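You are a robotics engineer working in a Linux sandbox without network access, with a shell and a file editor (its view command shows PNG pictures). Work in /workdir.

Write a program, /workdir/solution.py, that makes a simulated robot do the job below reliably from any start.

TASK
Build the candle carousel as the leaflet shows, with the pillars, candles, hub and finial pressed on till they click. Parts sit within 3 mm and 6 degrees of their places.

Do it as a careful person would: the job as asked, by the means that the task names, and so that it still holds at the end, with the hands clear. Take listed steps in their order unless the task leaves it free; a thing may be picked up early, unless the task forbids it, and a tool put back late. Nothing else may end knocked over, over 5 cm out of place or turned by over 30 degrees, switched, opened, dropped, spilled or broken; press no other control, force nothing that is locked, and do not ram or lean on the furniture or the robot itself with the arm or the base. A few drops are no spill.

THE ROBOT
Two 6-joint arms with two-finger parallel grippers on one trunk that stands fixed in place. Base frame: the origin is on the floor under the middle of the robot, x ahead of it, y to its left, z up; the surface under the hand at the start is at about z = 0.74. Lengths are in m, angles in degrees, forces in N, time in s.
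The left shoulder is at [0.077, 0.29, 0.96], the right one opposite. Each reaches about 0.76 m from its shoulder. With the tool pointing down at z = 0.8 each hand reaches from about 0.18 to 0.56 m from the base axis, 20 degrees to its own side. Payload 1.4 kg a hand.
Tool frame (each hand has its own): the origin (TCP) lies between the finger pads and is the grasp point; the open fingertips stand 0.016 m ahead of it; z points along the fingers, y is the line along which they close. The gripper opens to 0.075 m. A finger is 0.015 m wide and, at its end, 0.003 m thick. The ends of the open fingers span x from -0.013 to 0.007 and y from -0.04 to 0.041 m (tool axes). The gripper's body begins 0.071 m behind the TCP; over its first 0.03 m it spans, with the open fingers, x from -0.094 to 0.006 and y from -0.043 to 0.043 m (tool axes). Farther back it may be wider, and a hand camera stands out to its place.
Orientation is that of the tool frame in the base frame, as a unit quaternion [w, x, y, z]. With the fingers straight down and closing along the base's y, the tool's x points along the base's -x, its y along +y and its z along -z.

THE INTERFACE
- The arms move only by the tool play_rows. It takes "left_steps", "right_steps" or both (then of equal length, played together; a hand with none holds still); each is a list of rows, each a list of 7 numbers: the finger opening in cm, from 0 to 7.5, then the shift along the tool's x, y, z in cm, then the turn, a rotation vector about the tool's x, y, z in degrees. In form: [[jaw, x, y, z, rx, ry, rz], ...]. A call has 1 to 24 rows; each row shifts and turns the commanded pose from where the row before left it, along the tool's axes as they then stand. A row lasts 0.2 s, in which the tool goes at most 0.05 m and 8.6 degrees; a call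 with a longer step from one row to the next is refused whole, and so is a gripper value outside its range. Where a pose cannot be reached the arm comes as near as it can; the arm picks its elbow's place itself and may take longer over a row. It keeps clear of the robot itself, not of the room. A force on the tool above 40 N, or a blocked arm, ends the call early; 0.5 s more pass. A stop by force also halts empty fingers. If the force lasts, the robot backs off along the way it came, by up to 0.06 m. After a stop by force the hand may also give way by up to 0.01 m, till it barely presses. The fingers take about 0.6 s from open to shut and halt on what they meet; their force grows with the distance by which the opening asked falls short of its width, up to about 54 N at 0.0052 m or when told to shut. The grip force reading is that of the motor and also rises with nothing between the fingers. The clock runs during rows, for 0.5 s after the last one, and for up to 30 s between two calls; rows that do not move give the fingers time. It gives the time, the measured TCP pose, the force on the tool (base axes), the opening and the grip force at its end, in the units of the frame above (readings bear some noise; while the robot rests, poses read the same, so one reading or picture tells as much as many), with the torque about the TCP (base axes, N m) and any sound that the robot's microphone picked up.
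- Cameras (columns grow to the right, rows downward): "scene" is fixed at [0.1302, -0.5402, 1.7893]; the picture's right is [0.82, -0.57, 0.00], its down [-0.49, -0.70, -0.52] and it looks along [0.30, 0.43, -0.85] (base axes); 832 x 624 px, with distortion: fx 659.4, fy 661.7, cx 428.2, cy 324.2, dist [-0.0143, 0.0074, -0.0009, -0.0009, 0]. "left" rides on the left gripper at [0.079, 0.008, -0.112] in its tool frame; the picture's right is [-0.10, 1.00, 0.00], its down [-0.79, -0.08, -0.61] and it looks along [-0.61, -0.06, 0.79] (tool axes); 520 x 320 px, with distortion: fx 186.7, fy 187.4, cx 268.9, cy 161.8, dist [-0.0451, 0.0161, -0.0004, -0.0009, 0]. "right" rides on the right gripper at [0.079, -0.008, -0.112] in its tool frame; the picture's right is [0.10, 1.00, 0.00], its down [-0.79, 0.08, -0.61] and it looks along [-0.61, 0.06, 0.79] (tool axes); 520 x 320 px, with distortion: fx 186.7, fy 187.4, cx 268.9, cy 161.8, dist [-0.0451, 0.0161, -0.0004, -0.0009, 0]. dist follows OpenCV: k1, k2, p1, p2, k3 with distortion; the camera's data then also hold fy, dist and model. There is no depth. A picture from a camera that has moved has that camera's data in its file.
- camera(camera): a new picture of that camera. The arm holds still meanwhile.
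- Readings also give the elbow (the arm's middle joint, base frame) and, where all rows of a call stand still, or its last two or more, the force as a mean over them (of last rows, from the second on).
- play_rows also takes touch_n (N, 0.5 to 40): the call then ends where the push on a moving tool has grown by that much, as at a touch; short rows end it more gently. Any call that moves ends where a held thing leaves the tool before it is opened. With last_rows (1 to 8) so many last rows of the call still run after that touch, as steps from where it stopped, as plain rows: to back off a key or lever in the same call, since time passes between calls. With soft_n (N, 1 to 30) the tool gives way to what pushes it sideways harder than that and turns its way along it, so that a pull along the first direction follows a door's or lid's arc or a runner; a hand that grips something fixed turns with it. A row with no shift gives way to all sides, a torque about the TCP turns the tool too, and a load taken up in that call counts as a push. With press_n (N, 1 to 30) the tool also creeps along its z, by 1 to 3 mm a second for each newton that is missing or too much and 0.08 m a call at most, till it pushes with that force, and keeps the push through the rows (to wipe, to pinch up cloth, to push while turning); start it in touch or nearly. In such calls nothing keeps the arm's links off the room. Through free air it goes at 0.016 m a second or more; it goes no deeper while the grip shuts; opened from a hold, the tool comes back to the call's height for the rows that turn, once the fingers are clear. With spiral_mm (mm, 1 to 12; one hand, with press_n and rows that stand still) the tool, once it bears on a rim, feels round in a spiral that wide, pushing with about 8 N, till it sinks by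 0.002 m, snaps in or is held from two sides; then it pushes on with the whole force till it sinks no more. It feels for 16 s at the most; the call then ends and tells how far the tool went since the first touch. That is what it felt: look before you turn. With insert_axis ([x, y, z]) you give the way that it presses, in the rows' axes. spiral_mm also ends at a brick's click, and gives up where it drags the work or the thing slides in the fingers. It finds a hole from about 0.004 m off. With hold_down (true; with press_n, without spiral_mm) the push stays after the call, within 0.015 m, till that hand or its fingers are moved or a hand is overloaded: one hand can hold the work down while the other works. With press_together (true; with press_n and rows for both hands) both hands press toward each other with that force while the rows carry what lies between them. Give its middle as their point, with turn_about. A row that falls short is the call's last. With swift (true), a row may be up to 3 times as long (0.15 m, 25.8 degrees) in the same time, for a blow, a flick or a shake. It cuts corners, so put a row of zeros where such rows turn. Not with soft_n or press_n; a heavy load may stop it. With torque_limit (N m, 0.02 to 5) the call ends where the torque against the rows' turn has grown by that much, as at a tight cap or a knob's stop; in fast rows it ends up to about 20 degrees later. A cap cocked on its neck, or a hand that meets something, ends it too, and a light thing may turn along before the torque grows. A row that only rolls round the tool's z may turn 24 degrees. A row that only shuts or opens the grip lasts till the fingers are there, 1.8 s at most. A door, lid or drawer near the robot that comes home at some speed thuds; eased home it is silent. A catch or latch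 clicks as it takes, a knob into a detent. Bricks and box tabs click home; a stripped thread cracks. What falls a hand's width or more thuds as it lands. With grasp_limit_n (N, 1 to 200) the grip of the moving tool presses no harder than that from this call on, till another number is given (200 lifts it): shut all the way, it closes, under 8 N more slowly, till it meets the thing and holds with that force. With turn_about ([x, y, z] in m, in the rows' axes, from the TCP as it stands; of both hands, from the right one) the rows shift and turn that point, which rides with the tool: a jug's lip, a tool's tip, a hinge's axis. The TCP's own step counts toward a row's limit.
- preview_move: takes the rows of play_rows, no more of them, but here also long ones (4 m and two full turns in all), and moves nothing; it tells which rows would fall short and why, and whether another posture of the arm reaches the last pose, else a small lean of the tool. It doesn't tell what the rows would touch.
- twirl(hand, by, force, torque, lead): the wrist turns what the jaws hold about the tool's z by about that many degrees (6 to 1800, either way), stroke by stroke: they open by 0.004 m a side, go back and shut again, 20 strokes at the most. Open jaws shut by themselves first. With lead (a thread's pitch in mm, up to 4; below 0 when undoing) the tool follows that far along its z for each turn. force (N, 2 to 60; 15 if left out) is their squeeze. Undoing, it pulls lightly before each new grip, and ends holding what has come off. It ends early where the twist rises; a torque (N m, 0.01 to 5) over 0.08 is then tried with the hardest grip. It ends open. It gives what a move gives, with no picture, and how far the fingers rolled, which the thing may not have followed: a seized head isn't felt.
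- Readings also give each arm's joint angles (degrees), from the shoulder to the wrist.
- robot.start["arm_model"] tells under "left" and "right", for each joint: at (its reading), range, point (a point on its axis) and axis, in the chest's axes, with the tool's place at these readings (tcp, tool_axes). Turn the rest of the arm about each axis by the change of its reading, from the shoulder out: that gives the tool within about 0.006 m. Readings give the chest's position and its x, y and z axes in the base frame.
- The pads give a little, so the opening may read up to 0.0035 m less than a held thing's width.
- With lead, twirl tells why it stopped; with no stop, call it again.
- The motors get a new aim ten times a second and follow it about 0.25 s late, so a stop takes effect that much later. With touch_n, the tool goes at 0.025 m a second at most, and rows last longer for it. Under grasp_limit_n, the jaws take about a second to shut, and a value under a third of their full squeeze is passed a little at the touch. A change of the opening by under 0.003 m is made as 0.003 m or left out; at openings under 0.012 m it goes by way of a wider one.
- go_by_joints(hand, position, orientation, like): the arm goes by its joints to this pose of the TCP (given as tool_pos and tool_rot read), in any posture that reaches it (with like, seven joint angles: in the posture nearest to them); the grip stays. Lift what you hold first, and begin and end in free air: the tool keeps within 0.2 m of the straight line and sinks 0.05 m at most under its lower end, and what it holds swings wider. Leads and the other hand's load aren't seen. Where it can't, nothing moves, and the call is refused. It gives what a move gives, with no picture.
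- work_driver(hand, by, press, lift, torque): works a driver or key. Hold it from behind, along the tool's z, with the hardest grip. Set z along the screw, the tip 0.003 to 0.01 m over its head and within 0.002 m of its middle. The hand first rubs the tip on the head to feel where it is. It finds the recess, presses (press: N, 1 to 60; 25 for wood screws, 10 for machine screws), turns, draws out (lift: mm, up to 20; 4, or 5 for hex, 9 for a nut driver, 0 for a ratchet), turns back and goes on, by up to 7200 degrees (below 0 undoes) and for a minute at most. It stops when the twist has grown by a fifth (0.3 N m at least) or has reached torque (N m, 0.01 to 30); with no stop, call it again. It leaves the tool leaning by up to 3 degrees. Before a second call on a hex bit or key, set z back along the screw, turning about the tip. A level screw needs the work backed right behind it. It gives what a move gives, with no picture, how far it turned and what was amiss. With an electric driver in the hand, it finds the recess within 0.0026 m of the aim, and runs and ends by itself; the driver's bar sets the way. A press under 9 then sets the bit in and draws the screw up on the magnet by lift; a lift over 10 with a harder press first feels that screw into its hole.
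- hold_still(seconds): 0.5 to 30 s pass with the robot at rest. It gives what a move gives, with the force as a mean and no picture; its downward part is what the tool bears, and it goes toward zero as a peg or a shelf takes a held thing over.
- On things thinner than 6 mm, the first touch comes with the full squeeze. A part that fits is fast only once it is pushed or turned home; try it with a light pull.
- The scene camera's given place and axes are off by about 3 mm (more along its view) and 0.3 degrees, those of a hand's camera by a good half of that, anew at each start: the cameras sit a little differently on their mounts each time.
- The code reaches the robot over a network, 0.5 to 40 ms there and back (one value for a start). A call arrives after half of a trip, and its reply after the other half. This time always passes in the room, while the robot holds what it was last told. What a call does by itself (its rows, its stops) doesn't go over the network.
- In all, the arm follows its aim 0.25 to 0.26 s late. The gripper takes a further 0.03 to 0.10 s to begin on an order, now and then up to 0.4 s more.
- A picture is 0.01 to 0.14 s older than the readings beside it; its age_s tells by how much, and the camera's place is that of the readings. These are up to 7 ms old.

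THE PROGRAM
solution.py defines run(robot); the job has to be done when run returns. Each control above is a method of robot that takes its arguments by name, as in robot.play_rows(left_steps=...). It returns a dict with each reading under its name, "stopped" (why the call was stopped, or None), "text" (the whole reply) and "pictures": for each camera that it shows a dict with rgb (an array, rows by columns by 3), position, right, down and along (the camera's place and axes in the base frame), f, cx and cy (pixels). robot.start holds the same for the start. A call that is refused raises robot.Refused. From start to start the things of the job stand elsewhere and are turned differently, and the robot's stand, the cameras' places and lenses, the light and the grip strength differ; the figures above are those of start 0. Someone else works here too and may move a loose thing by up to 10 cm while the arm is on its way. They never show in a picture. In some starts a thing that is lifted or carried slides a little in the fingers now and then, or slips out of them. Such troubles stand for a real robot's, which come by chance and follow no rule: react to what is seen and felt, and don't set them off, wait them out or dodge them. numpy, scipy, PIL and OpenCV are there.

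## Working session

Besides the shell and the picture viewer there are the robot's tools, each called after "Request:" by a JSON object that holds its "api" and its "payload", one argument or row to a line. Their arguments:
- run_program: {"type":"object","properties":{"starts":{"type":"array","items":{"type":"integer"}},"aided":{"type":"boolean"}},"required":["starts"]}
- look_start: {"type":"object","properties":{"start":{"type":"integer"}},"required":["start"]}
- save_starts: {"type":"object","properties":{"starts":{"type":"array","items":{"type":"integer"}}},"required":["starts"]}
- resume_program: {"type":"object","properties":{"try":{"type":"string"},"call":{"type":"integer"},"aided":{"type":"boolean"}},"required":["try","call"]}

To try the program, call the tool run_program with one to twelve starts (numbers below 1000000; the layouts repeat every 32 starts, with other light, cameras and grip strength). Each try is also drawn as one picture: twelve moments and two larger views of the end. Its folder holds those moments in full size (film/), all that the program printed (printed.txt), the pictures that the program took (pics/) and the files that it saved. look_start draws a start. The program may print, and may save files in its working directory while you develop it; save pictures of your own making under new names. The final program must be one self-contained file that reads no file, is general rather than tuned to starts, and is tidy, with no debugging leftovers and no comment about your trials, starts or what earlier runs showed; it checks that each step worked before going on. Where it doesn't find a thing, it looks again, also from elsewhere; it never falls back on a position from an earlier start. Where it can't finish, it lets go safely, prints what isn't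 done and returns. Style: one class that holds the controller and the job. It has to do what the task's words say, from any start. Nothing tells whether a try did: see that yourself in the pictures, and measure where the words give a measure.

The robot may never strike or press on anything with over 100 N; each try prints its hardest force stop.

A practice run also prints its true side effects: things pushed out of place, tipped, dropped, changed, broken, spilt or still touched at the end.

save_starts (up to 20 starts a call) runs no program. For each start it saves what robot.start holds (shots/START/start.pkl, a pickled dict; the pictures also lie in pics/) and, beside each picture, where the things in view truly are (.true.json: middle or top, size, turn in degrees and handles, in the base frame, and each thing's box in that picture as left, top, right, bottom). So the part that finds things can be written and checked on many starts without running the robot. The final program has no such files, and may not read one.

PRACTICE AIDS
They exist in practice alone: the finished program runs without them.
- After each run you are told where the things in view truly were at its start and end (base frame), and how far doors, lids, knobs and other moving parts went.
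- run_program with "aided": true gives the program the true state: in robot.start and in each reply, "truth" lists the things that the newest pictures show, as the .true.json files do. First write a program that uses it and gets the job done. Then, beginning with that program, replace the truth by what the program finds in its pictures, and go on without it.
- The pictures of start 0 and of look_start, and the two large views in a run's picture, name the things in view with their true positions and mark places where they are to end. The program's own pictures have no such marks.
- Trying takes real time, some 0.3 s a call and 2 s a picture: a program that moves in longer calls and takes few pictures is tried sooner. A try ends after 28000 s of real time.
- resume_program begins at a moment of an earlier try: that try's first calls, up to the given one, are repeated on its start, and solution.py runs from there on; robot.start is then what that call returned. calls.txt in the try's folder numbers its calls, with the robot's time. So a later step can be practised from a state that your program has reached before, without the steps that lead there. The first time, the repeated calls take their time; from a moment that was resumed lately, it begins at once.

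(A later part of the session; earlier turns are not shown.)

View /workdir/v/m.png

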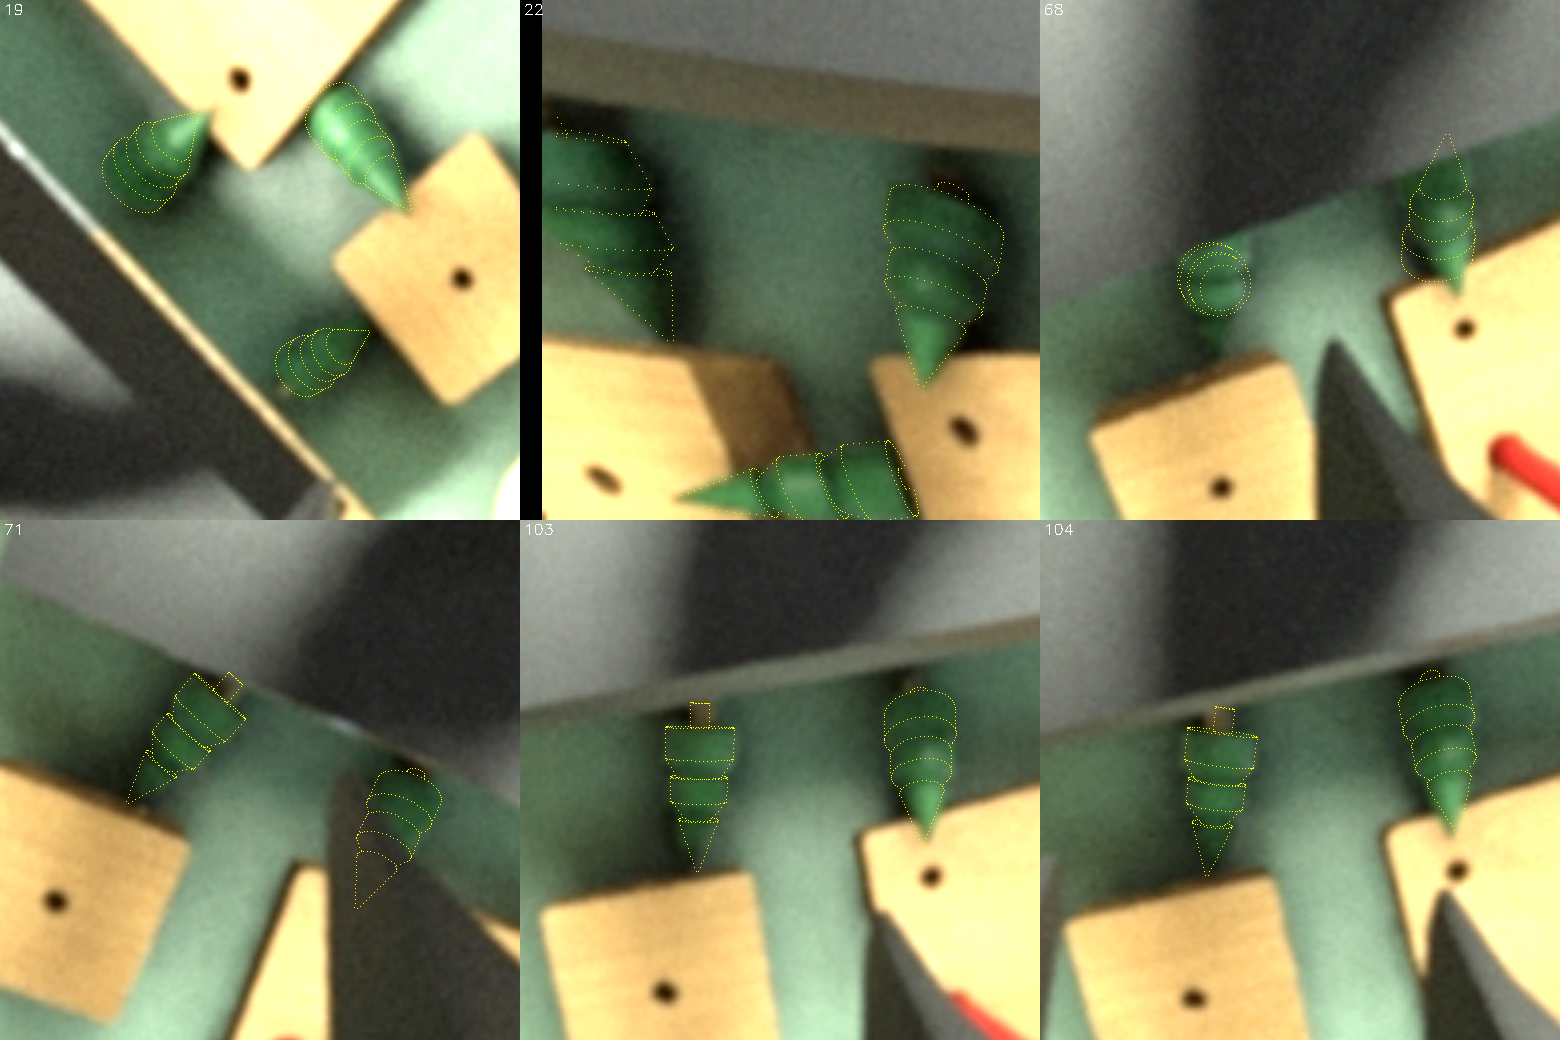

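```bash
cd /workdir && ls && cat sol_dev.py && grep -n "STOPAT" dev.py && wc -l src/*.py && diff -rq src src_v64
```

```text
RESUME
__pycache__
build.py
calib0.pkl
calib1.pkl
collect.py
colours.py
data
dev.py
devshapes.py
ed.py
exp.py
exp_catch.py
exp_drag.py
exp_flip.py
exp_pinch.py
exp_press.py
exp_trunk.py
exp_walk.py
explib.py
final.py
final_v56.py
finalize.py
job.py
kin.py
lg.sh
mkworld.py
mock.py
mont.py
moves.py
old
params.json
pics
play.pkl
pops.py
probe.pkl
probe2.pkl
prof.py
rect.py
runs
shapefit.py
shots
show.py
slide_cases
sol_dev.py
sol_mix.py
solution.py
src
src_v46
src_v49
src_v50
src_v52
src_v53
src_v55
src_v56
src_v64
start0
t3.py
t4.py
t5.py
t6.py
t7.py
t8.py
t9.py
t_a.py
t_at.py
t_b.py
t_ck.py
t_cls.py
t_cov.py
t_det.py
t_dn.py
t_drag.py
t_dz.py
t_far.py
t_fr.py
t_goal.py
t_h.py
t_k.py
t_mock.py
t_pf.py
t_pick.py
t_pick2.py
t_pl.py
t_plan.py
t_press.py
t_rake.py
t_rep.py
t_risk.py
t_rod.py
t_rp.py
t_rt.py
t_slide.py
t_tab.py
t_tq.py
t_tree.py
t_tree2.py
t_trunk.py
t_view.py
t_walk.py
t_walk2.py
t_walk3.py
t_walk4.py
t_walk5.py
t_why.py
t_x.py
t_y.py
topview.py
trunk.pkl
v
world0.pkl
import sys; sys.path.insert(0,'/workdir')
import os
os.environ['OMP_NUM_THREADS']=os.environ['OPENBLAS_NUM_THREADS']='1'
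from dev import *
import traceback
RESUME={208:'064_start208/c170.ck',105:'062_start105/c170.ck',217:'064_start217/c166.ck',25:'053_start25/c149.ck'}
def run(robot):
    ck=RESUME.get(int(os.getcwd().split('start')[-1]))
    if ck: s=Dev.restore(robot,'/workdir/runs/'+ck); s.patience=40
    else: s=Dev(robot)
    s.verbose=False; import job; job.print=lambda *a: None if a[0]=='Setback:' else print(*a)
    try: s.run()
    except Halt as h: print('HALT',h)
    except Exception: s.p(traceback.format_exc()); print(traceback.format_exc()[-300:])
    print('real %.0fs robot %.0fs clicks %d'%(time.time()-s.t0,s.t,s.snaps-s.pops))
50:MAXTROUBLE,MAXREAL,STOPAT=36,3600,('candle',)
93:        if s.troubles>MAXTROUBLE or time.time()-s.t0>MAXREAL or a[0]=='STEP' and a[1] in STOPAT or os.path.exists('/workdir/STOP'): raise Halt(a)
    97 src/a2_kinematics.py
   122 src/a_geometry.py
    54 src/b2_parts.py
   158 src/b_shapes.py
   121 src/c_camera.py
   199 src/d2_detect.py
   157 src/d_fit.py
   187 src/e2_grips.py
   146 src/e_body.py
   360 src/f_control.py
   256 src/g_find.py
   263 src/h_plan.py
   592 src/i_job.py
  2712 total
Files src/c_camera.py and src_v64/c_camera.py differ
Files src/d2_detect.py and src_v64/d2_detect.py differ
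Files src/d_fit.py and src_v64/d_fit.py differ
Files src/e2_grips.py and src_v64/e2_grips.py differ
Files src/h_plan.py and src_v64/h_plan.py differ
Files src/i_job.py and src_v64/i_job.py differ
```

```bash
cd /workdir && cat src/d_fit.py
```

```text
from c_camera import *
# ---------------------------------------------------------------- fitting outlines to pictures


@dataclass
class Outline:
    """The visible edge samples of one thing in one view, with the colour step expected at each."""
    view: View
    thing: Frame
    points: np.ndarray
    normals: np.ndarray
    filters: np.ndarray
    index: np.ndarray
    offsets: np.ndarray = None
    trust: np.ndarray = None


def shade(material, normal, rays):
    """The colours of surfaces; lacquered tops gleam when seen at a flat angle."""
    upness = np.clip(normal[:, 2:], -0.4, 1)
    colour = COLOURS[material, 1] + upness * (COLOURS[material, 0] - COLOURS[material, 1])
    gleam = np.minimum(3 * (1 - np.abs(rays[:, 2:])) ** 5, 0.9) * (upness > 0.9) * (material == RED)[:, None]
    return colour + gleam * (COLOURS[PAPER, 0] - colour)


def outlines(view, wanted, things, pitch=2.5, reach=2):
    """Outlines of the wanted things, as far as the other things leave them in sight."""
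    things = list(things) + [thing for thing in wanted if thing not in things]
    solids = [(thing.shape, thing.T) for thing in things]
    eye, parts = view.T[:3, 3], []
    for thing in wanted:
        T = solids[things.index(thing)][1]
        points, tangents = outline_points(thing.shape, apply(inv(T), eye))
        spots = apply(T, points)
        pixels = project(view, spots)
        along = project(view, spots + 1e-4 * tangents @ T[:3, :3].T) - pixels
        density = np.linalg.norm(along, axis=1) * thing.shape.spacing / 1e-4 / pitch
        keep = np.flatnonzero((np.diff(np.floor(np.cumsum(np.minimum(density, 1))), prepend=0) > 0)
                              & in_picture(view, pixels))
        parts.append((keep, points[keep], spots[keep], pixels[keep], unit(along[keep]) @ [[0, 1], [-1, 0]],
                      np.full(len(keep), things.index(thing))))
    if not parts or not sum(len(part[0]) for part in parts):
        return []
    index, points, spots, pixels, normals, owner = (np.concatenate(column) for column in zip(*parts))
    seen = cast(solids, eye, unit(spots - eye))[0] > np.linalg.norm(spots - eye, axis=1) - 1.5 * MM
    index, points, pixels, normals, owner = (a[seen] for a in (index, points, pixels, normals, owner))
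    if not len(index):
        return []
    sides, colours, covered = [], [], True
    for sign in (-1, 1):
        rays = pixel_rays(view, pixels + 1.2 * sign * normals)
        sides.append(cast(solids, eye, rays))
        behind = sample(view.image, pixels + sign * (reach + 1.5) * normals)
        covered &= (np.abs(behind - behind[:, 1:2] * (1, 1, 0.9)).max(1) < 0.07 * behind[:, 1] + 3) & (
            (sides[-1][1] != owner) | (sides[-1][2] < DARK))
        colours.append(np.where(np.isin(sides[-1][2], (TABLE, PAPER))[:, None] & (sides[-1][1] != owner)[:, None],
                                behind, shade(*sides[-1][2:], rays)))
    before, after = colours
    step, level = after - before, (after + before) / 2
    size = np.linalg.norm(level, axis=1, keepdims=True)
    along_level = (step * level).sum(1, keepdims=True) * level / size ** 2
    filters = step - 0.8 * along_level
    contrast = (filters * step).sum(1)
    greening = np.subtract(sides[1][2] == GREEN, sides[0][2] == GREEN, dtype=float)
    around = sample(view.image, pixels - np.multiply.outer([reach + 1.5, reach + 7], greening[:, None] * normals))
    greening *= around[..., 1].max(0) < 0.7 * COLOURS[TABLE, 0, 1]
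    good = (contrast > (0.085 * size[:, 0] + 3) ** 2) | (greening != 0)
    good &= ((sides[0][1] == owner) | (sides[1][1] == owner)) & ~covered
    for side in sides:
        good &= (side[1] == owner) | (side[2] != DARK)
    filters = np.c_[filters * ((greening == 0) / np.maximum(contrast, 1e-9))[:, None], greening]
    chosen = [(thing, good & (owner == things.index(thing))) for thing in wanted]
    return [Outline(view, thing, points[rows], normals[rows], filters[rows], index[rows])
            for thing, rows in chosen if rows.any()]


def edge_strength(outline, pixels, blur):
    """How much of its expected colour step each sample meets at these pixels (sample by trial)."""
    across, down = (sample(g, pixels) for g in gradients(outline.view, blur))
    slope = across * outline.normals[:, None, :1] + down * outline.normals[:, None, 1:]
    return np.einsum("ntc,nc->nt", slope, outline.filters) * 2.5 * math.hypot(blur, 1.1)


def outline_pixels(outline):
    return project(outline.view, apply(outline.thing.T, outline.points))


def match(outline, reach):
    """Find the best fitting edge within about `reach` pixels of each sample."""
    steps = np.arange(-reach - 1.5, reach + 1.51, 0.5)
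    pixels = outline_pixels(outline)[:, None] + steps[:, None] * outline.normals[:, None]
    strength = edge_strength(outline, pixels, 0.6)
    left, mid, right = strength[:, :-2], strength[:, 1:-1], strength[:, 2:]
    merit = np.where((mid >= left) & (mid > right), np.clip(mid, 0, 0.7), 0)
    k, i = (merit * np.exp(-0.5 * (steps[1:-1] / reach) ** 2)).argmax(1), np.arange(len(merit))
    left, mid, right = left[i, k], mid[i, k], right[i, k]
    outline.offsets = steps[k + 1] + 0.25 * np.clip((right - left) / np.maximum(2 * mid - left - right, 1e-6), -1, 1)
    outline.trust = np.clip((merit[i, k] - 0.15) / 0.4, 0, 1)


def pixel_rates(outline):
    """For each frame that moves this outline in its picture: pixels along the normals per unit of its error."""
    view = outline.view
    chain, eyes = lineage(outline.thing), lineage(view.camera)
    spots, R = apply(chain[0][2], outline.points), eyes[0][2][:3, :3]
    local = apply(inv(eyes[0][2]), spots)
    here = to_pixels(view, local)
    rate = np.stack([((to_pixels(view, local + 1e-5 * axis) - here) * outline.normals).sum(1)
                     for axis in (X, Y, Z)], 1) @ R.T / 1e-5
    rates = {}
    for sign, line in ((1, chain), (-1, eyes)):
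        for frame, outer, T in line:
            block = np.c_[rate @ outer[:3, :3], np.cross(spots - T[:3, 3], rate) @ outer[:3, :3]]
            rates[frame] = rates.get(frame, 0) + sign * block @ frame.basis
    return rates


def edge_equations(found, free, reach):
    """The outlines matched to edges: rates by the free frames' errors, offsets in pixels, and trust."""
    blocks = []
    for outline in found:
        match(outline, reach)
        rates = pixel_rates(outline)
        blocks.append(np.hstack([rates.get(frame, np.zeros((len(outline.points), len(frame.rows))))
                                 for frame in free]))
    return (np.vstack(blocks), *(np.concatenate([getattr(o, name) for o in found]) for name in ("offsets", "trust")))


def agreement(found, *things):
    """The share of edge samples (of some things, or of all) that lie on a fitting edge, and how many there are."""
    hits = [o.trust * (np.abs(o.offsets) < 1.0) for o in found if not things or o.thing in things]
    hits = np.concatenate(hits) if hits else np.zeros(0)
    return (float(hits.mean()) if len(hits) else 0.0), len(hits)


def belies(view, thing):
    """Whether a picture ought to show a thing's edges but does not."""
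    share, count = agreement(view.cache["found"], thing)
    return count >= 20 and share < 0.2


def shows(view, thing, least):
    """Whether a picture bears a thing's pose out, as far as it can tell."""
    share, count = agreement(view.cache["found"], thing)
    return share >= least or count < 12


def best_turn(view, found, degrees):
    """The turn of the camera about its own axes at which the outlines meet most edges."""
    local = [apply(inv(view.T) @ o.thing.T, o.points) for o in found]
    ticks = np.arange(-degrees, degrees + 0.01, 0.6)
    turns = np.array([(a, b, c) for a in ticks for b in ticks if a * a + b * b <= degrees ** 2 + 0.1
                      for c in (-0.4 * degrees, 0, 0.4 * degrees)]) * DEG
    matrices = Rotation.from_rotvec(turns).as_matrix()
    merit = 1 + sum(np.clip(edge_strength(o, to_pixels(view, np.einsum("nj,tjk->ntk", points, matrices)), 1.5),
                            0, 0.7).sum(0) for o, points in zip(found, local))
    return turns[(merit * (1 - 0.15 * (turns ** 2).sum(1) / (degrees * DEG) ** 2)).argmax()]
```

```bash
cd /workdir && cat src/c_camera.py src/d2_detect.py
```

```text
from b2_parts import *
# ---------------------------------------------------------------- frames and cameras


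@dataclass(eq=False)
class Frame:
    """A pose in a parent frame: an anchor, nudged by an error that has its rows in the joint estimate.

    A frame with a shape is a thing; `seat` is the place in the carousel that the thing fills.
    """
    anchor: np.ndarray
    parent: "Frame" = None
    kind: str = ""
    shape: Shape = None
    rows: np.ndarray = field(default_factory=lambda: np.zeros(0, int))
    error: np.ndarray = field(default_factory=lambda: np.zeros(0))
    basis: np.ndarray = field(default_factory=lambda: np.zeros((6, 0)))
    seat: object = None
    play: np.ndarray = None

    @property
    def local(self):
        return nudged(self.anchor, self.basis @ self.error) if len(self.error) else self.anchor

    @property
    def T(self):
        return self.local if self.parent is None else self.parent.T @ self.local


def spread(shift, turn, height=None, yaw=None):
    """Standard deviations from mm and degrees; height and yaw may differ from the rest."""
    return np.array([shift * MM, shift * MM, (shift if height is None else height) * MM,
                     turn * DEG, turn * DEG, (turn if yaw is None else yaw) * DEG])


def lineage(frame):
    """The frame and its ancestors, each with its parent's and its own pose in the base frame."""
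    above = lineage(frame.parent) if frame.parent is not None else []
    outer = above[0][2] if above else np.eye(4)
    return [(frame, outer, outer @ frame.local)] + above


@dataclass(eq=False)
class View:
    """One picture with its lens and its camera (axes: right, down, along)."""
    image: np.ndarray
    K: np.ndarray
    dist: np.ndarray
    camera: Frame
    cache: dict = field(default_factory=dict)

    @property
    def T(self):
        return self.camera.T


def camera_pose(picture):
    u, _, v = np.linalg.svd(np.column_stack([picture[axis] for axis in ("right", "down", "along")]))
    return pose(picture["position"], u @ v)


def table_colour(rgb, usual=None):
    """The table top's colour in a picture. Once a camera's usual one is known, only the brightness is taken anew."""
    few = np.asarray(rgb, np.float32)[::4, ::4].reshape(-1, 3) + 1
    warmth, greenness = (np.log(few) @ [[1, -1], [-1, 2], [0, -1]]).T
    green = (greenness > 0.23) & (greenness < 0.6) & (few[:, 1] > 60)
    if usual is None:
        return np.median(few[green & (warmth < np.percentile(warmth[green], 25) + 0.06)], 0)
    top = few[green & (warmth < math.log(usual[0] / usual[1]) + 0.06), 1]
    return usual * np.median(top) / usual[1] if len(top) > 100 else usual


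def make_view(picture, camera, usual):
    """A picture with its exposure and colour cast evened out on the table top."""
    K = np.array([[picture["f"], 0, picture["cx"]], [0, picture.get("fy", picture["f"]), picture["cy"]], [0, 0, 1]])
    image = np.float32(picture["rgb"] * (COLOURS[TABLE, 0] / table_colour(picture["rgb"], usual)))
    return View(image, K, np.array(picture.get("dist", np.zeros(5)), float), camera)


def to_pixels(view, local):
    """Pixels of points given in the camera's axes; points behind it land outside the picture."""
    depth = np.maximum(local[..., 2], 1e-3)
    x, y = np.clip(local[..., 0] / depth, -2.2, 2.2), np.clip(local[..., 1] / depth, -2.2, 2.2)
    x = np.where(depth > 5e-3, x, 2.2)
    (k1, k2, p1, p2, k3), ((fx, _, cx), (_, fy, cy), _) = view.dist.tolist(), view.K.tolist()
    r = x * x + y * y
    radial = 1 + r * (k1 + r * (k2 + r * k3))
    u = fx * (x * radial + 2 * p1 * x * y + p2 * (r + 2 * x * x)) + cx
    v = fy * (y * radial + p1 * (r + 2 * y * y) + 2 * p2 * x * y) + cy
    return np.stack([u, v], -1)


def project(view, points):
    return to_pixels(view, apply(inv(view.T), points))


def pixel_rays(view, pixels):
    flat = cv2.undistortPoints(np.asarray(pixels, float).reshape(-1, 1, 2), view.K, view.dist).reshape(-1, 2)
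    return unit(np.c_[flat, np.ones(len(flat))]) @ view.T[:3, :3].T


def in_picture(view, pixels, border=3):
    height, width = view.image.shape[:2]
    u, v = pixels[..., 0], pixels[..., 1]
    return (u >= border) & (v >= border) & (u <= width - 1 - border) & (v <= height - 1 - border)


def sample(image, pixels):
    """Bilinear samples of an image at an array of pixels."""
    flat = pixels.reshape(-1, 2).astype(np.float32)
    grid = np.resize(flat, (len(flat) // 256 + 1, 256, 2))
    values = cv2.remap(image, grid, None, cv2.INTER_LINEAR, borderMode=cv2.BORDER_REPLICATE)
    return values.reshape(-1, *image.shape[2:])[:len(flat)].reshape(pixels.shape[:-1] + image.shape[2:])


def gradients(view, blur):
    """Colour gradients along the picture's columns and rows."""
    if blur not in view.cache:
        smooth = cv2.GaussianBlur(np.dstack([view.image, SHARES[colour_codes(view), GREEN]]), (0, 0), blur)
        view.cache[blur] = [cv2.Scharr(smooth, -1, *order) / 32 for order in ((1, 0), (0, 1))]
    return view.cache[blur]
from d_fit import *
# ---------------------------------------------------------------- searching pictures by colour

# A material, then means and spreads of log(red / green), log(green / blue) and log(green).
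TINTS = [(TABLE, -0.18, 0.20, 4.95, 0.035, 0.04, 0.25), (TABLE, -0.16, 0.28, 4.5, 0.05, 0.07, 0.3),
         (TABLE, -0.21, 0.26, 4.1, 0.06, 0.07, 0.25),
         (PALE, 0.05, 0.29, 5.29, 0.035, 0.04, 0.2), (PALE, 0.11, 0.42, 4.9, 0.05, 0.09, 0.3),
         (TAN, 0.16, 0.42, 5.03, 0.035, 0.05, 0.2), (TAN, 0.21, 0.54, 4.45, 0.04, 0.07, 0.35),
         (BROWN, 0.27, 0.36, 4.58, 0.05, 0.06, 0.25), (BROWN, 0.33, 0.48, 4.05, 0.06, 0.08, 0.35),
         (RED, 0.55, 0.12, 4.6, 0.2, 0.08, 0.35), (RED, 1.0, 0.22, 3.8, 0.22, 0.08, 0.35),
         (BRASS, 0.3, 1.1, 4.35, 0.14, 0.28, 0.45), (GREEN, -0.44, 0.5, 4.15, 0.1, 0.12, 0.4),
         (DARK, 0, 0.12, 3.9, 0.05, 0.09, 0.6), (PAPER, 0.02, 0.14, 5.2, 0.035, 0.055, 0.25)]
ALL_ROUND = np.arange(24) * 15 * DEG
SYMMETRY = {"vane": ALL_ROUND[:1], "yoke": THIRDS, "base": THIRDS, "turntable": THIRDS, "hub": SIXTHS,
            "tray": ALL_ROUND[::12], "block": ALL_ROUND[::6], "rack": ALL_ROUND[::12], "leaflet": ALL_ROUND[:1]}


def share_table():
    """For each colour, in steps of four, how much it tells for each material."""
    red, green, blue = np.log(np.mgrid[2:256:4, 2:256:4, 2:256:4].astype(np.float32) + 8)
    features = np.stack([red - green, green - blue, green], -1)
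    table = np.zeros((64, 64, 64, len(COLOURS)), np.float32)
    for material, *numbers in TINTS:
        means, spreads = numbers[:3], numbers[3:]
        table[..., material] += np.exp(-0.5 * (((features - means) / spreads) ** 2).sum(-1)) / np.prod(spreads)
    return ((table / (table.sum(-1, keepdims=True) + 1)) ** 0.5).reshape(-1, len(COLOURS))


def resting(kind, roll, pitch):
    R = about(Y, pitch * DEG) @ about(X, roll * DEG)
    return pose(Z * (TABLE_Z - (SHAPES[kind].edge_points @ R[2]).min()), R)


SHARES = share_table()
# Roll and pitch in which things rest: as laid out, and after a fall.
RESTS = dict.fromkeys(SHAPES, [(0, 0)]) | {
    "turntable": [(0, 25), (0, 0)], "tree": [(0, 0), (0, 97.5), (0, 60)], "pillar": [(0, 90)], "candle": [(0, 90)],
    "finial": [(0, 85)], "vane": [(-30, 8), (0, 0), (-25, -6), (-25, 18)]}
FALLS = {"turntable": [(0, 45), (0, 70), (0, 106)], "candle": [(0, 0)], "finial": [(0, 0)], "vane": [(-76, -5)],
         "hub": [(0, 56), (0, 90), (0, 155)], "yoke": [(160, 0), (180, 20)]}
SOCKETS = {kind: [("rack", pose(np.array([x, y, z]) * MM)) for x in rows for y in RACK_COLUMNS]
           for kind, rows, z in (("pillar", (-55, 55), 10), ("tree", (-55, 55), 10.7), ("candle", (0,), 6))}
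SOCKETS["turntable"] = [("block", pose(Z * 4.5 * MM))]
SOCKETS["vane"] = [("tray", pose(np.array([*at, 24.3]) * MM) @ spin(a)) for at in TRAY_HOLES for a in ALL_ROUND[::6]]


def sunflower(count):
    """Points spread evenly over a disc of radius 1."""
    steps = np.arange(count) + 0.5
    return np.sqrt(steps / count)[:, None] * np.c_[np.cos(2.4 * steps), np.sin(2.4 * steps)]


HEIGHTS = np.linspace(-0.99, 0.99, 90)
DIRECTIONS = np.c_[unit(sunflower(len(HEIGHTS))) * np.sqrt(1 - HEIGHTS ** 2)[:, None], HEIGHTS]


def surface(kind):
    """Patches of a thing's outside: middles, materials, and the areas they show toward each of DIRECTIONS."""
    shape, hits = SHAPES[kind], []
    solids = [(shape, pose())] + [(SHAPES["candle"], at) for name, at in SOCKETS["candle"] if name == kind]
    for k, toward in enumerate(DIRECTIONS):
        eye = shape.centre + 5 * toward
        rays = unit(shape.radius * sunflower(1200) @ swing(Z, toward)[:, :2].T - 5 * toward)
        depth, owner, material, _ = cast(solids, eye, rays)
        hits.append(np.c_[eye + np.minimum(depth, 9)[:, None] * rays, material, np.full(len(rays), k)][owner >= 0])
    hits, area = np.vstack(hits), math.pi * shape.radius ** 2 / 1200
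    cells = np.c_[hits[:, :3] / math.sqrt(len(hits) * area / len(DIRECTIONS) / 40), hits[:, 3]].round()
    _, first, cell = np.unique(cells @ [1, 1e2, 1e4, 1e6], return_index=True, return_inverse=True)
    areas = np.zeros((len(DIRECTIONS), len(first)), np.float32)
    np.add.at(areas, (hits[:, 4].astype(int), cell), area)
    middles = np.stack([np.bincount(cell, column) for column in hits.T[:3]], 1) / np.bincount(cell)[:, None]
    return np.float32(middles), hits[first, 3].astype(int), areas


SURFACES = {kind: surface(kind) for kind in SHAPES}


def colour_codes(view):
    """Each pixel's row in SHARES."""
    if "codes" not in view.cache:
        view.cache["codes"] = (np.clip(view.image, 0, 255).astype(np.int32) >> 2) @ [4096, 64, 1]
    return view.cache["codes"]


@dataclass
class Canvas:
    """What the known things should look like in a picture, at half its resolution; DARK where it cannot be told."""
    view: View
    rays: np.ndarray
    depth: np.ndarray
    material: np.ndarray


def make_canvas(view, things, table):
    pixels = np.mgrid[0.5:view.image.shape[1]:2, 0.5:view.image.shape[0]:2].T
    eye, rays = view.T[:3, 3], pixel_rays(view, pixels).reshape(*pixels.shape[:2], 3)
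    depth = (TABLE_Z - eye[2]) / np.minimum(rays[..., 2], -1e-3)
    spots = eye[:2] + depth[..., None] * rays[..., :2]
    canvas = Canvas(view, rays, depth, np.where(((spots > table[0]) & (spots < table[1])).all(-1), TABLE, DARK))
    paint(canvas, things)
    return canvas


def paint(canvas, things):
    depth, _, material, _ = cast([(thing.shape, thing.T) for thing in things], canvas.view.T[:3, 3],
                                 canvas.rays.reshape(-1, 3))
    nearer = depth < canvas.depth.ravel()
    canvas.depth.ravel()[nearer] = depth[nearer]
    canvas.material.ravel()[nearer] = np.where(material > GREEN, DARK, material)[nearer]


def gains_at(canvas, u, v, material):
    """How much better these pixels fit a material than they fit what is known, and which of them can tell."""
    codes, known = colour_codes(canvas.view)[v, u], canvas.material[v >> 1, u >> 1]
    telling = known != DARK
    return (SHARES[codes, material] - SHARES[codes, known]) * telling, telling


def colour_fit(canvas, kind, poses):
    """For each pose of a thing, in pixels: what it would gain, its area in sight, and its whole area."""
    points, materials, areas = SURFACES[kind]
    view, local = canvas.view, (inv(canvas.view.T) @ poses).astype(np.float32)
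    x, y, z = spots = np.moveaxis(local[:, :3, :3] @ points.T + local[:, :3, 3:], 1, 0)
    toward = -unit((spots.mean(2).T[:, None] @ local[:, :3, :3])[:, 0])
    blend, depth = np.exp(40 * (toward @ np.float32(DIRECTIONS.T) - 1)), np.sqrt(x * x + y * y + z * z)
    area = blend / blend.sum(1, keepdims=True) @ areas * depth * float(view.K[0, 0]) ** 2 / np.maximum(z, 0.03) ** 3
    pixels = to_pixels(view, np.moveaxis(spots, 0, -1))
    inside = in_picture(view, pixels, 0)
    u, v = ((pixels[..., k] * inside + 0.5).astype(int) for k in (0, 1))
    gains, telling = gains_at(canvas, u, v, materials)
    seen = area * (inside & telling & (depth < canvas.depth[v >> 1, u >> 1] + 25 * MM))
    return (seen * gains).sum(1), seen.sum(1), area.sum(1)


def alike(kind, A, B):
    """Whether two poses of a thing are about the same, but for its symmetry."""
    probes = SHAPES[kind].edge_points[::len(SHAPES[kind].edge_points) // 8].T
    apart = (A @ spin(SYMMETRY.get(kind, ALL_ROUND)) - B)[:, :3] @ np.vstack([probes, np.ones(probes.shape[1])])
    return np.linalg.norm(apart, axis=1).max(1).min() < 6 * MM + 0.1 * SHAPES[kind].radius


def main_material(kind):
    _, materials, areas = SURFACES[kind]
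    return np.bincount(materials, areas.sum(0)).argmax()


def blobs(canvas, kind):
    """Patches of pixels, largest first, that have a thing's colour and are not accounted for."""
    rows, columns = np.ogrid[:canvas.view.image.shape[0], :canvas.view.image.shape[1]]
    gains = cv2.blur(gains_at(canvas, columns, rows, main_material(kind))[0], (3, 3))
    core = cv2.erode(gains, np.ones((2, 2))) > 0.5
    labels = cv2.connectedComponents(cv2.dilate(np.uint8(core), np.ones((3, 3))))[1] * core
    sizes = np.bincount(labels.ravel())[1:]
    for label in np.argsort(-sizes)[:10]:
        v, u = np.nonzero(labels == label + 1)
        area = sizes[label] * (np.median(canvas.depth[v >> 1, u >> 1]) / canvas.view.K[0, 0]) ** 2
        if area > 0.12 * SURFACES[kind][2].sum(1).mean():
            yield np.c_[u, v]


def guesses(canvas, kind, rests, perching, blob, rng):
    """Poses in which a thing that lies about would account for a patch of pixels."""
    (points, materials, _), eye, count = SURFACES[kind], canvas.view.T[:3, 3], 700
    seeds, points = rng.choice(blob, count), points[materials == main_material(kind)]
    rays = pixel_rays(canvas.view, seeds)
    under = np.minimum(eye[2] + canvas.depth[seeds[:, 1] >> 1, seeds[:, 0] >> 1] * rays[:, 2] - TABLE_Z, 38 * MM)
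    ways = rng.integers(len(rests), size=count)
    yaws = rng.uniform(-1, 1, count) * (0.3 if kind == "leaflet" else math.pi)
    poses = spin(yaws) @ np.array([resting(kind, *angles) for angles in rests])[ways]
    poses[:, 2, 3] += under * perching
    marks = np.einsum("nij,nj->ni", poses[:, :3, :3], rng.choice(points, count)) + poses[:, :3, 3]
    poses[:, :3, 3] += eye + rays * (marks[:, 2:] - eye[2]) / rays[:, 2:] - marks
    order = np.argsort(-colour_fit(canvas, kind, poses)[0])
    niches = np.unique((10 * ways + yaws // (math.pi / 4))[order], return_index=True)[1]
    poses = poses[order[np.union1d(np.sort(niches)[:20], range(6))]]
    size, centre = points.std(0).max() * 2, pose(points.mean(0))
    for scale in (0.3, 0.2, 0.14, 0.09, 0.06, 0.04, 0.025):
        steps = rng.normal(size=(len(poses), 12, 6)) * [size, size, 0, 0, 0, 1.5] * scale * (np.arange(12) > 0)[:, None]
        trials = nudged((poses @ centre)[:, None], steps) @ inv(centre)
        gains = colour_fit(canvas, kind, trials.reshape(-1, 4, 4))[0].reshape(len(poses), -1)
        poses = trials[np.arange(len(poses)), gains.argmax(1)][np.argsort(-gains.max(1))[:max(10, len(poses) - 3)]]
    return list(poses)


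FLAT = ("leaflet", "base", "tray", "rack", "block", "yoke", "hub")
PERCHING = ("vane", "tree", "pillar", "candle", "finial", "hub")
TURNS = {"base": np.arange(8, 120, 8), "tray": [90], "rack": [90], "turntable": np.arange(15, 120, 15), "hub": [20, 40]}


def turned_over(T):
    """The pose of a vane on the table that lies in the same place, but the other way up."""
    other = spin(yaw_of(T)) @ resting("vane", *((150, 3) if T[2, 2] > 0 else (-30, 8)))
    return pose((apply(T, SHAPES["vane"].centre) - apply(other, SHAPES["vane"].centre)) * (1, 1, 0)) @ other


def nearest_turn(T, near, turns):
    """Pose T spun as close to `near` as it gets: by one of some even turns, or by any angle if there are none."""
    turn = yaw_of(inv(T) @ near)
    return T @ spin(turn if turns is None else turn - wrap(turn, 2 * math.pi / len(turns)))
```

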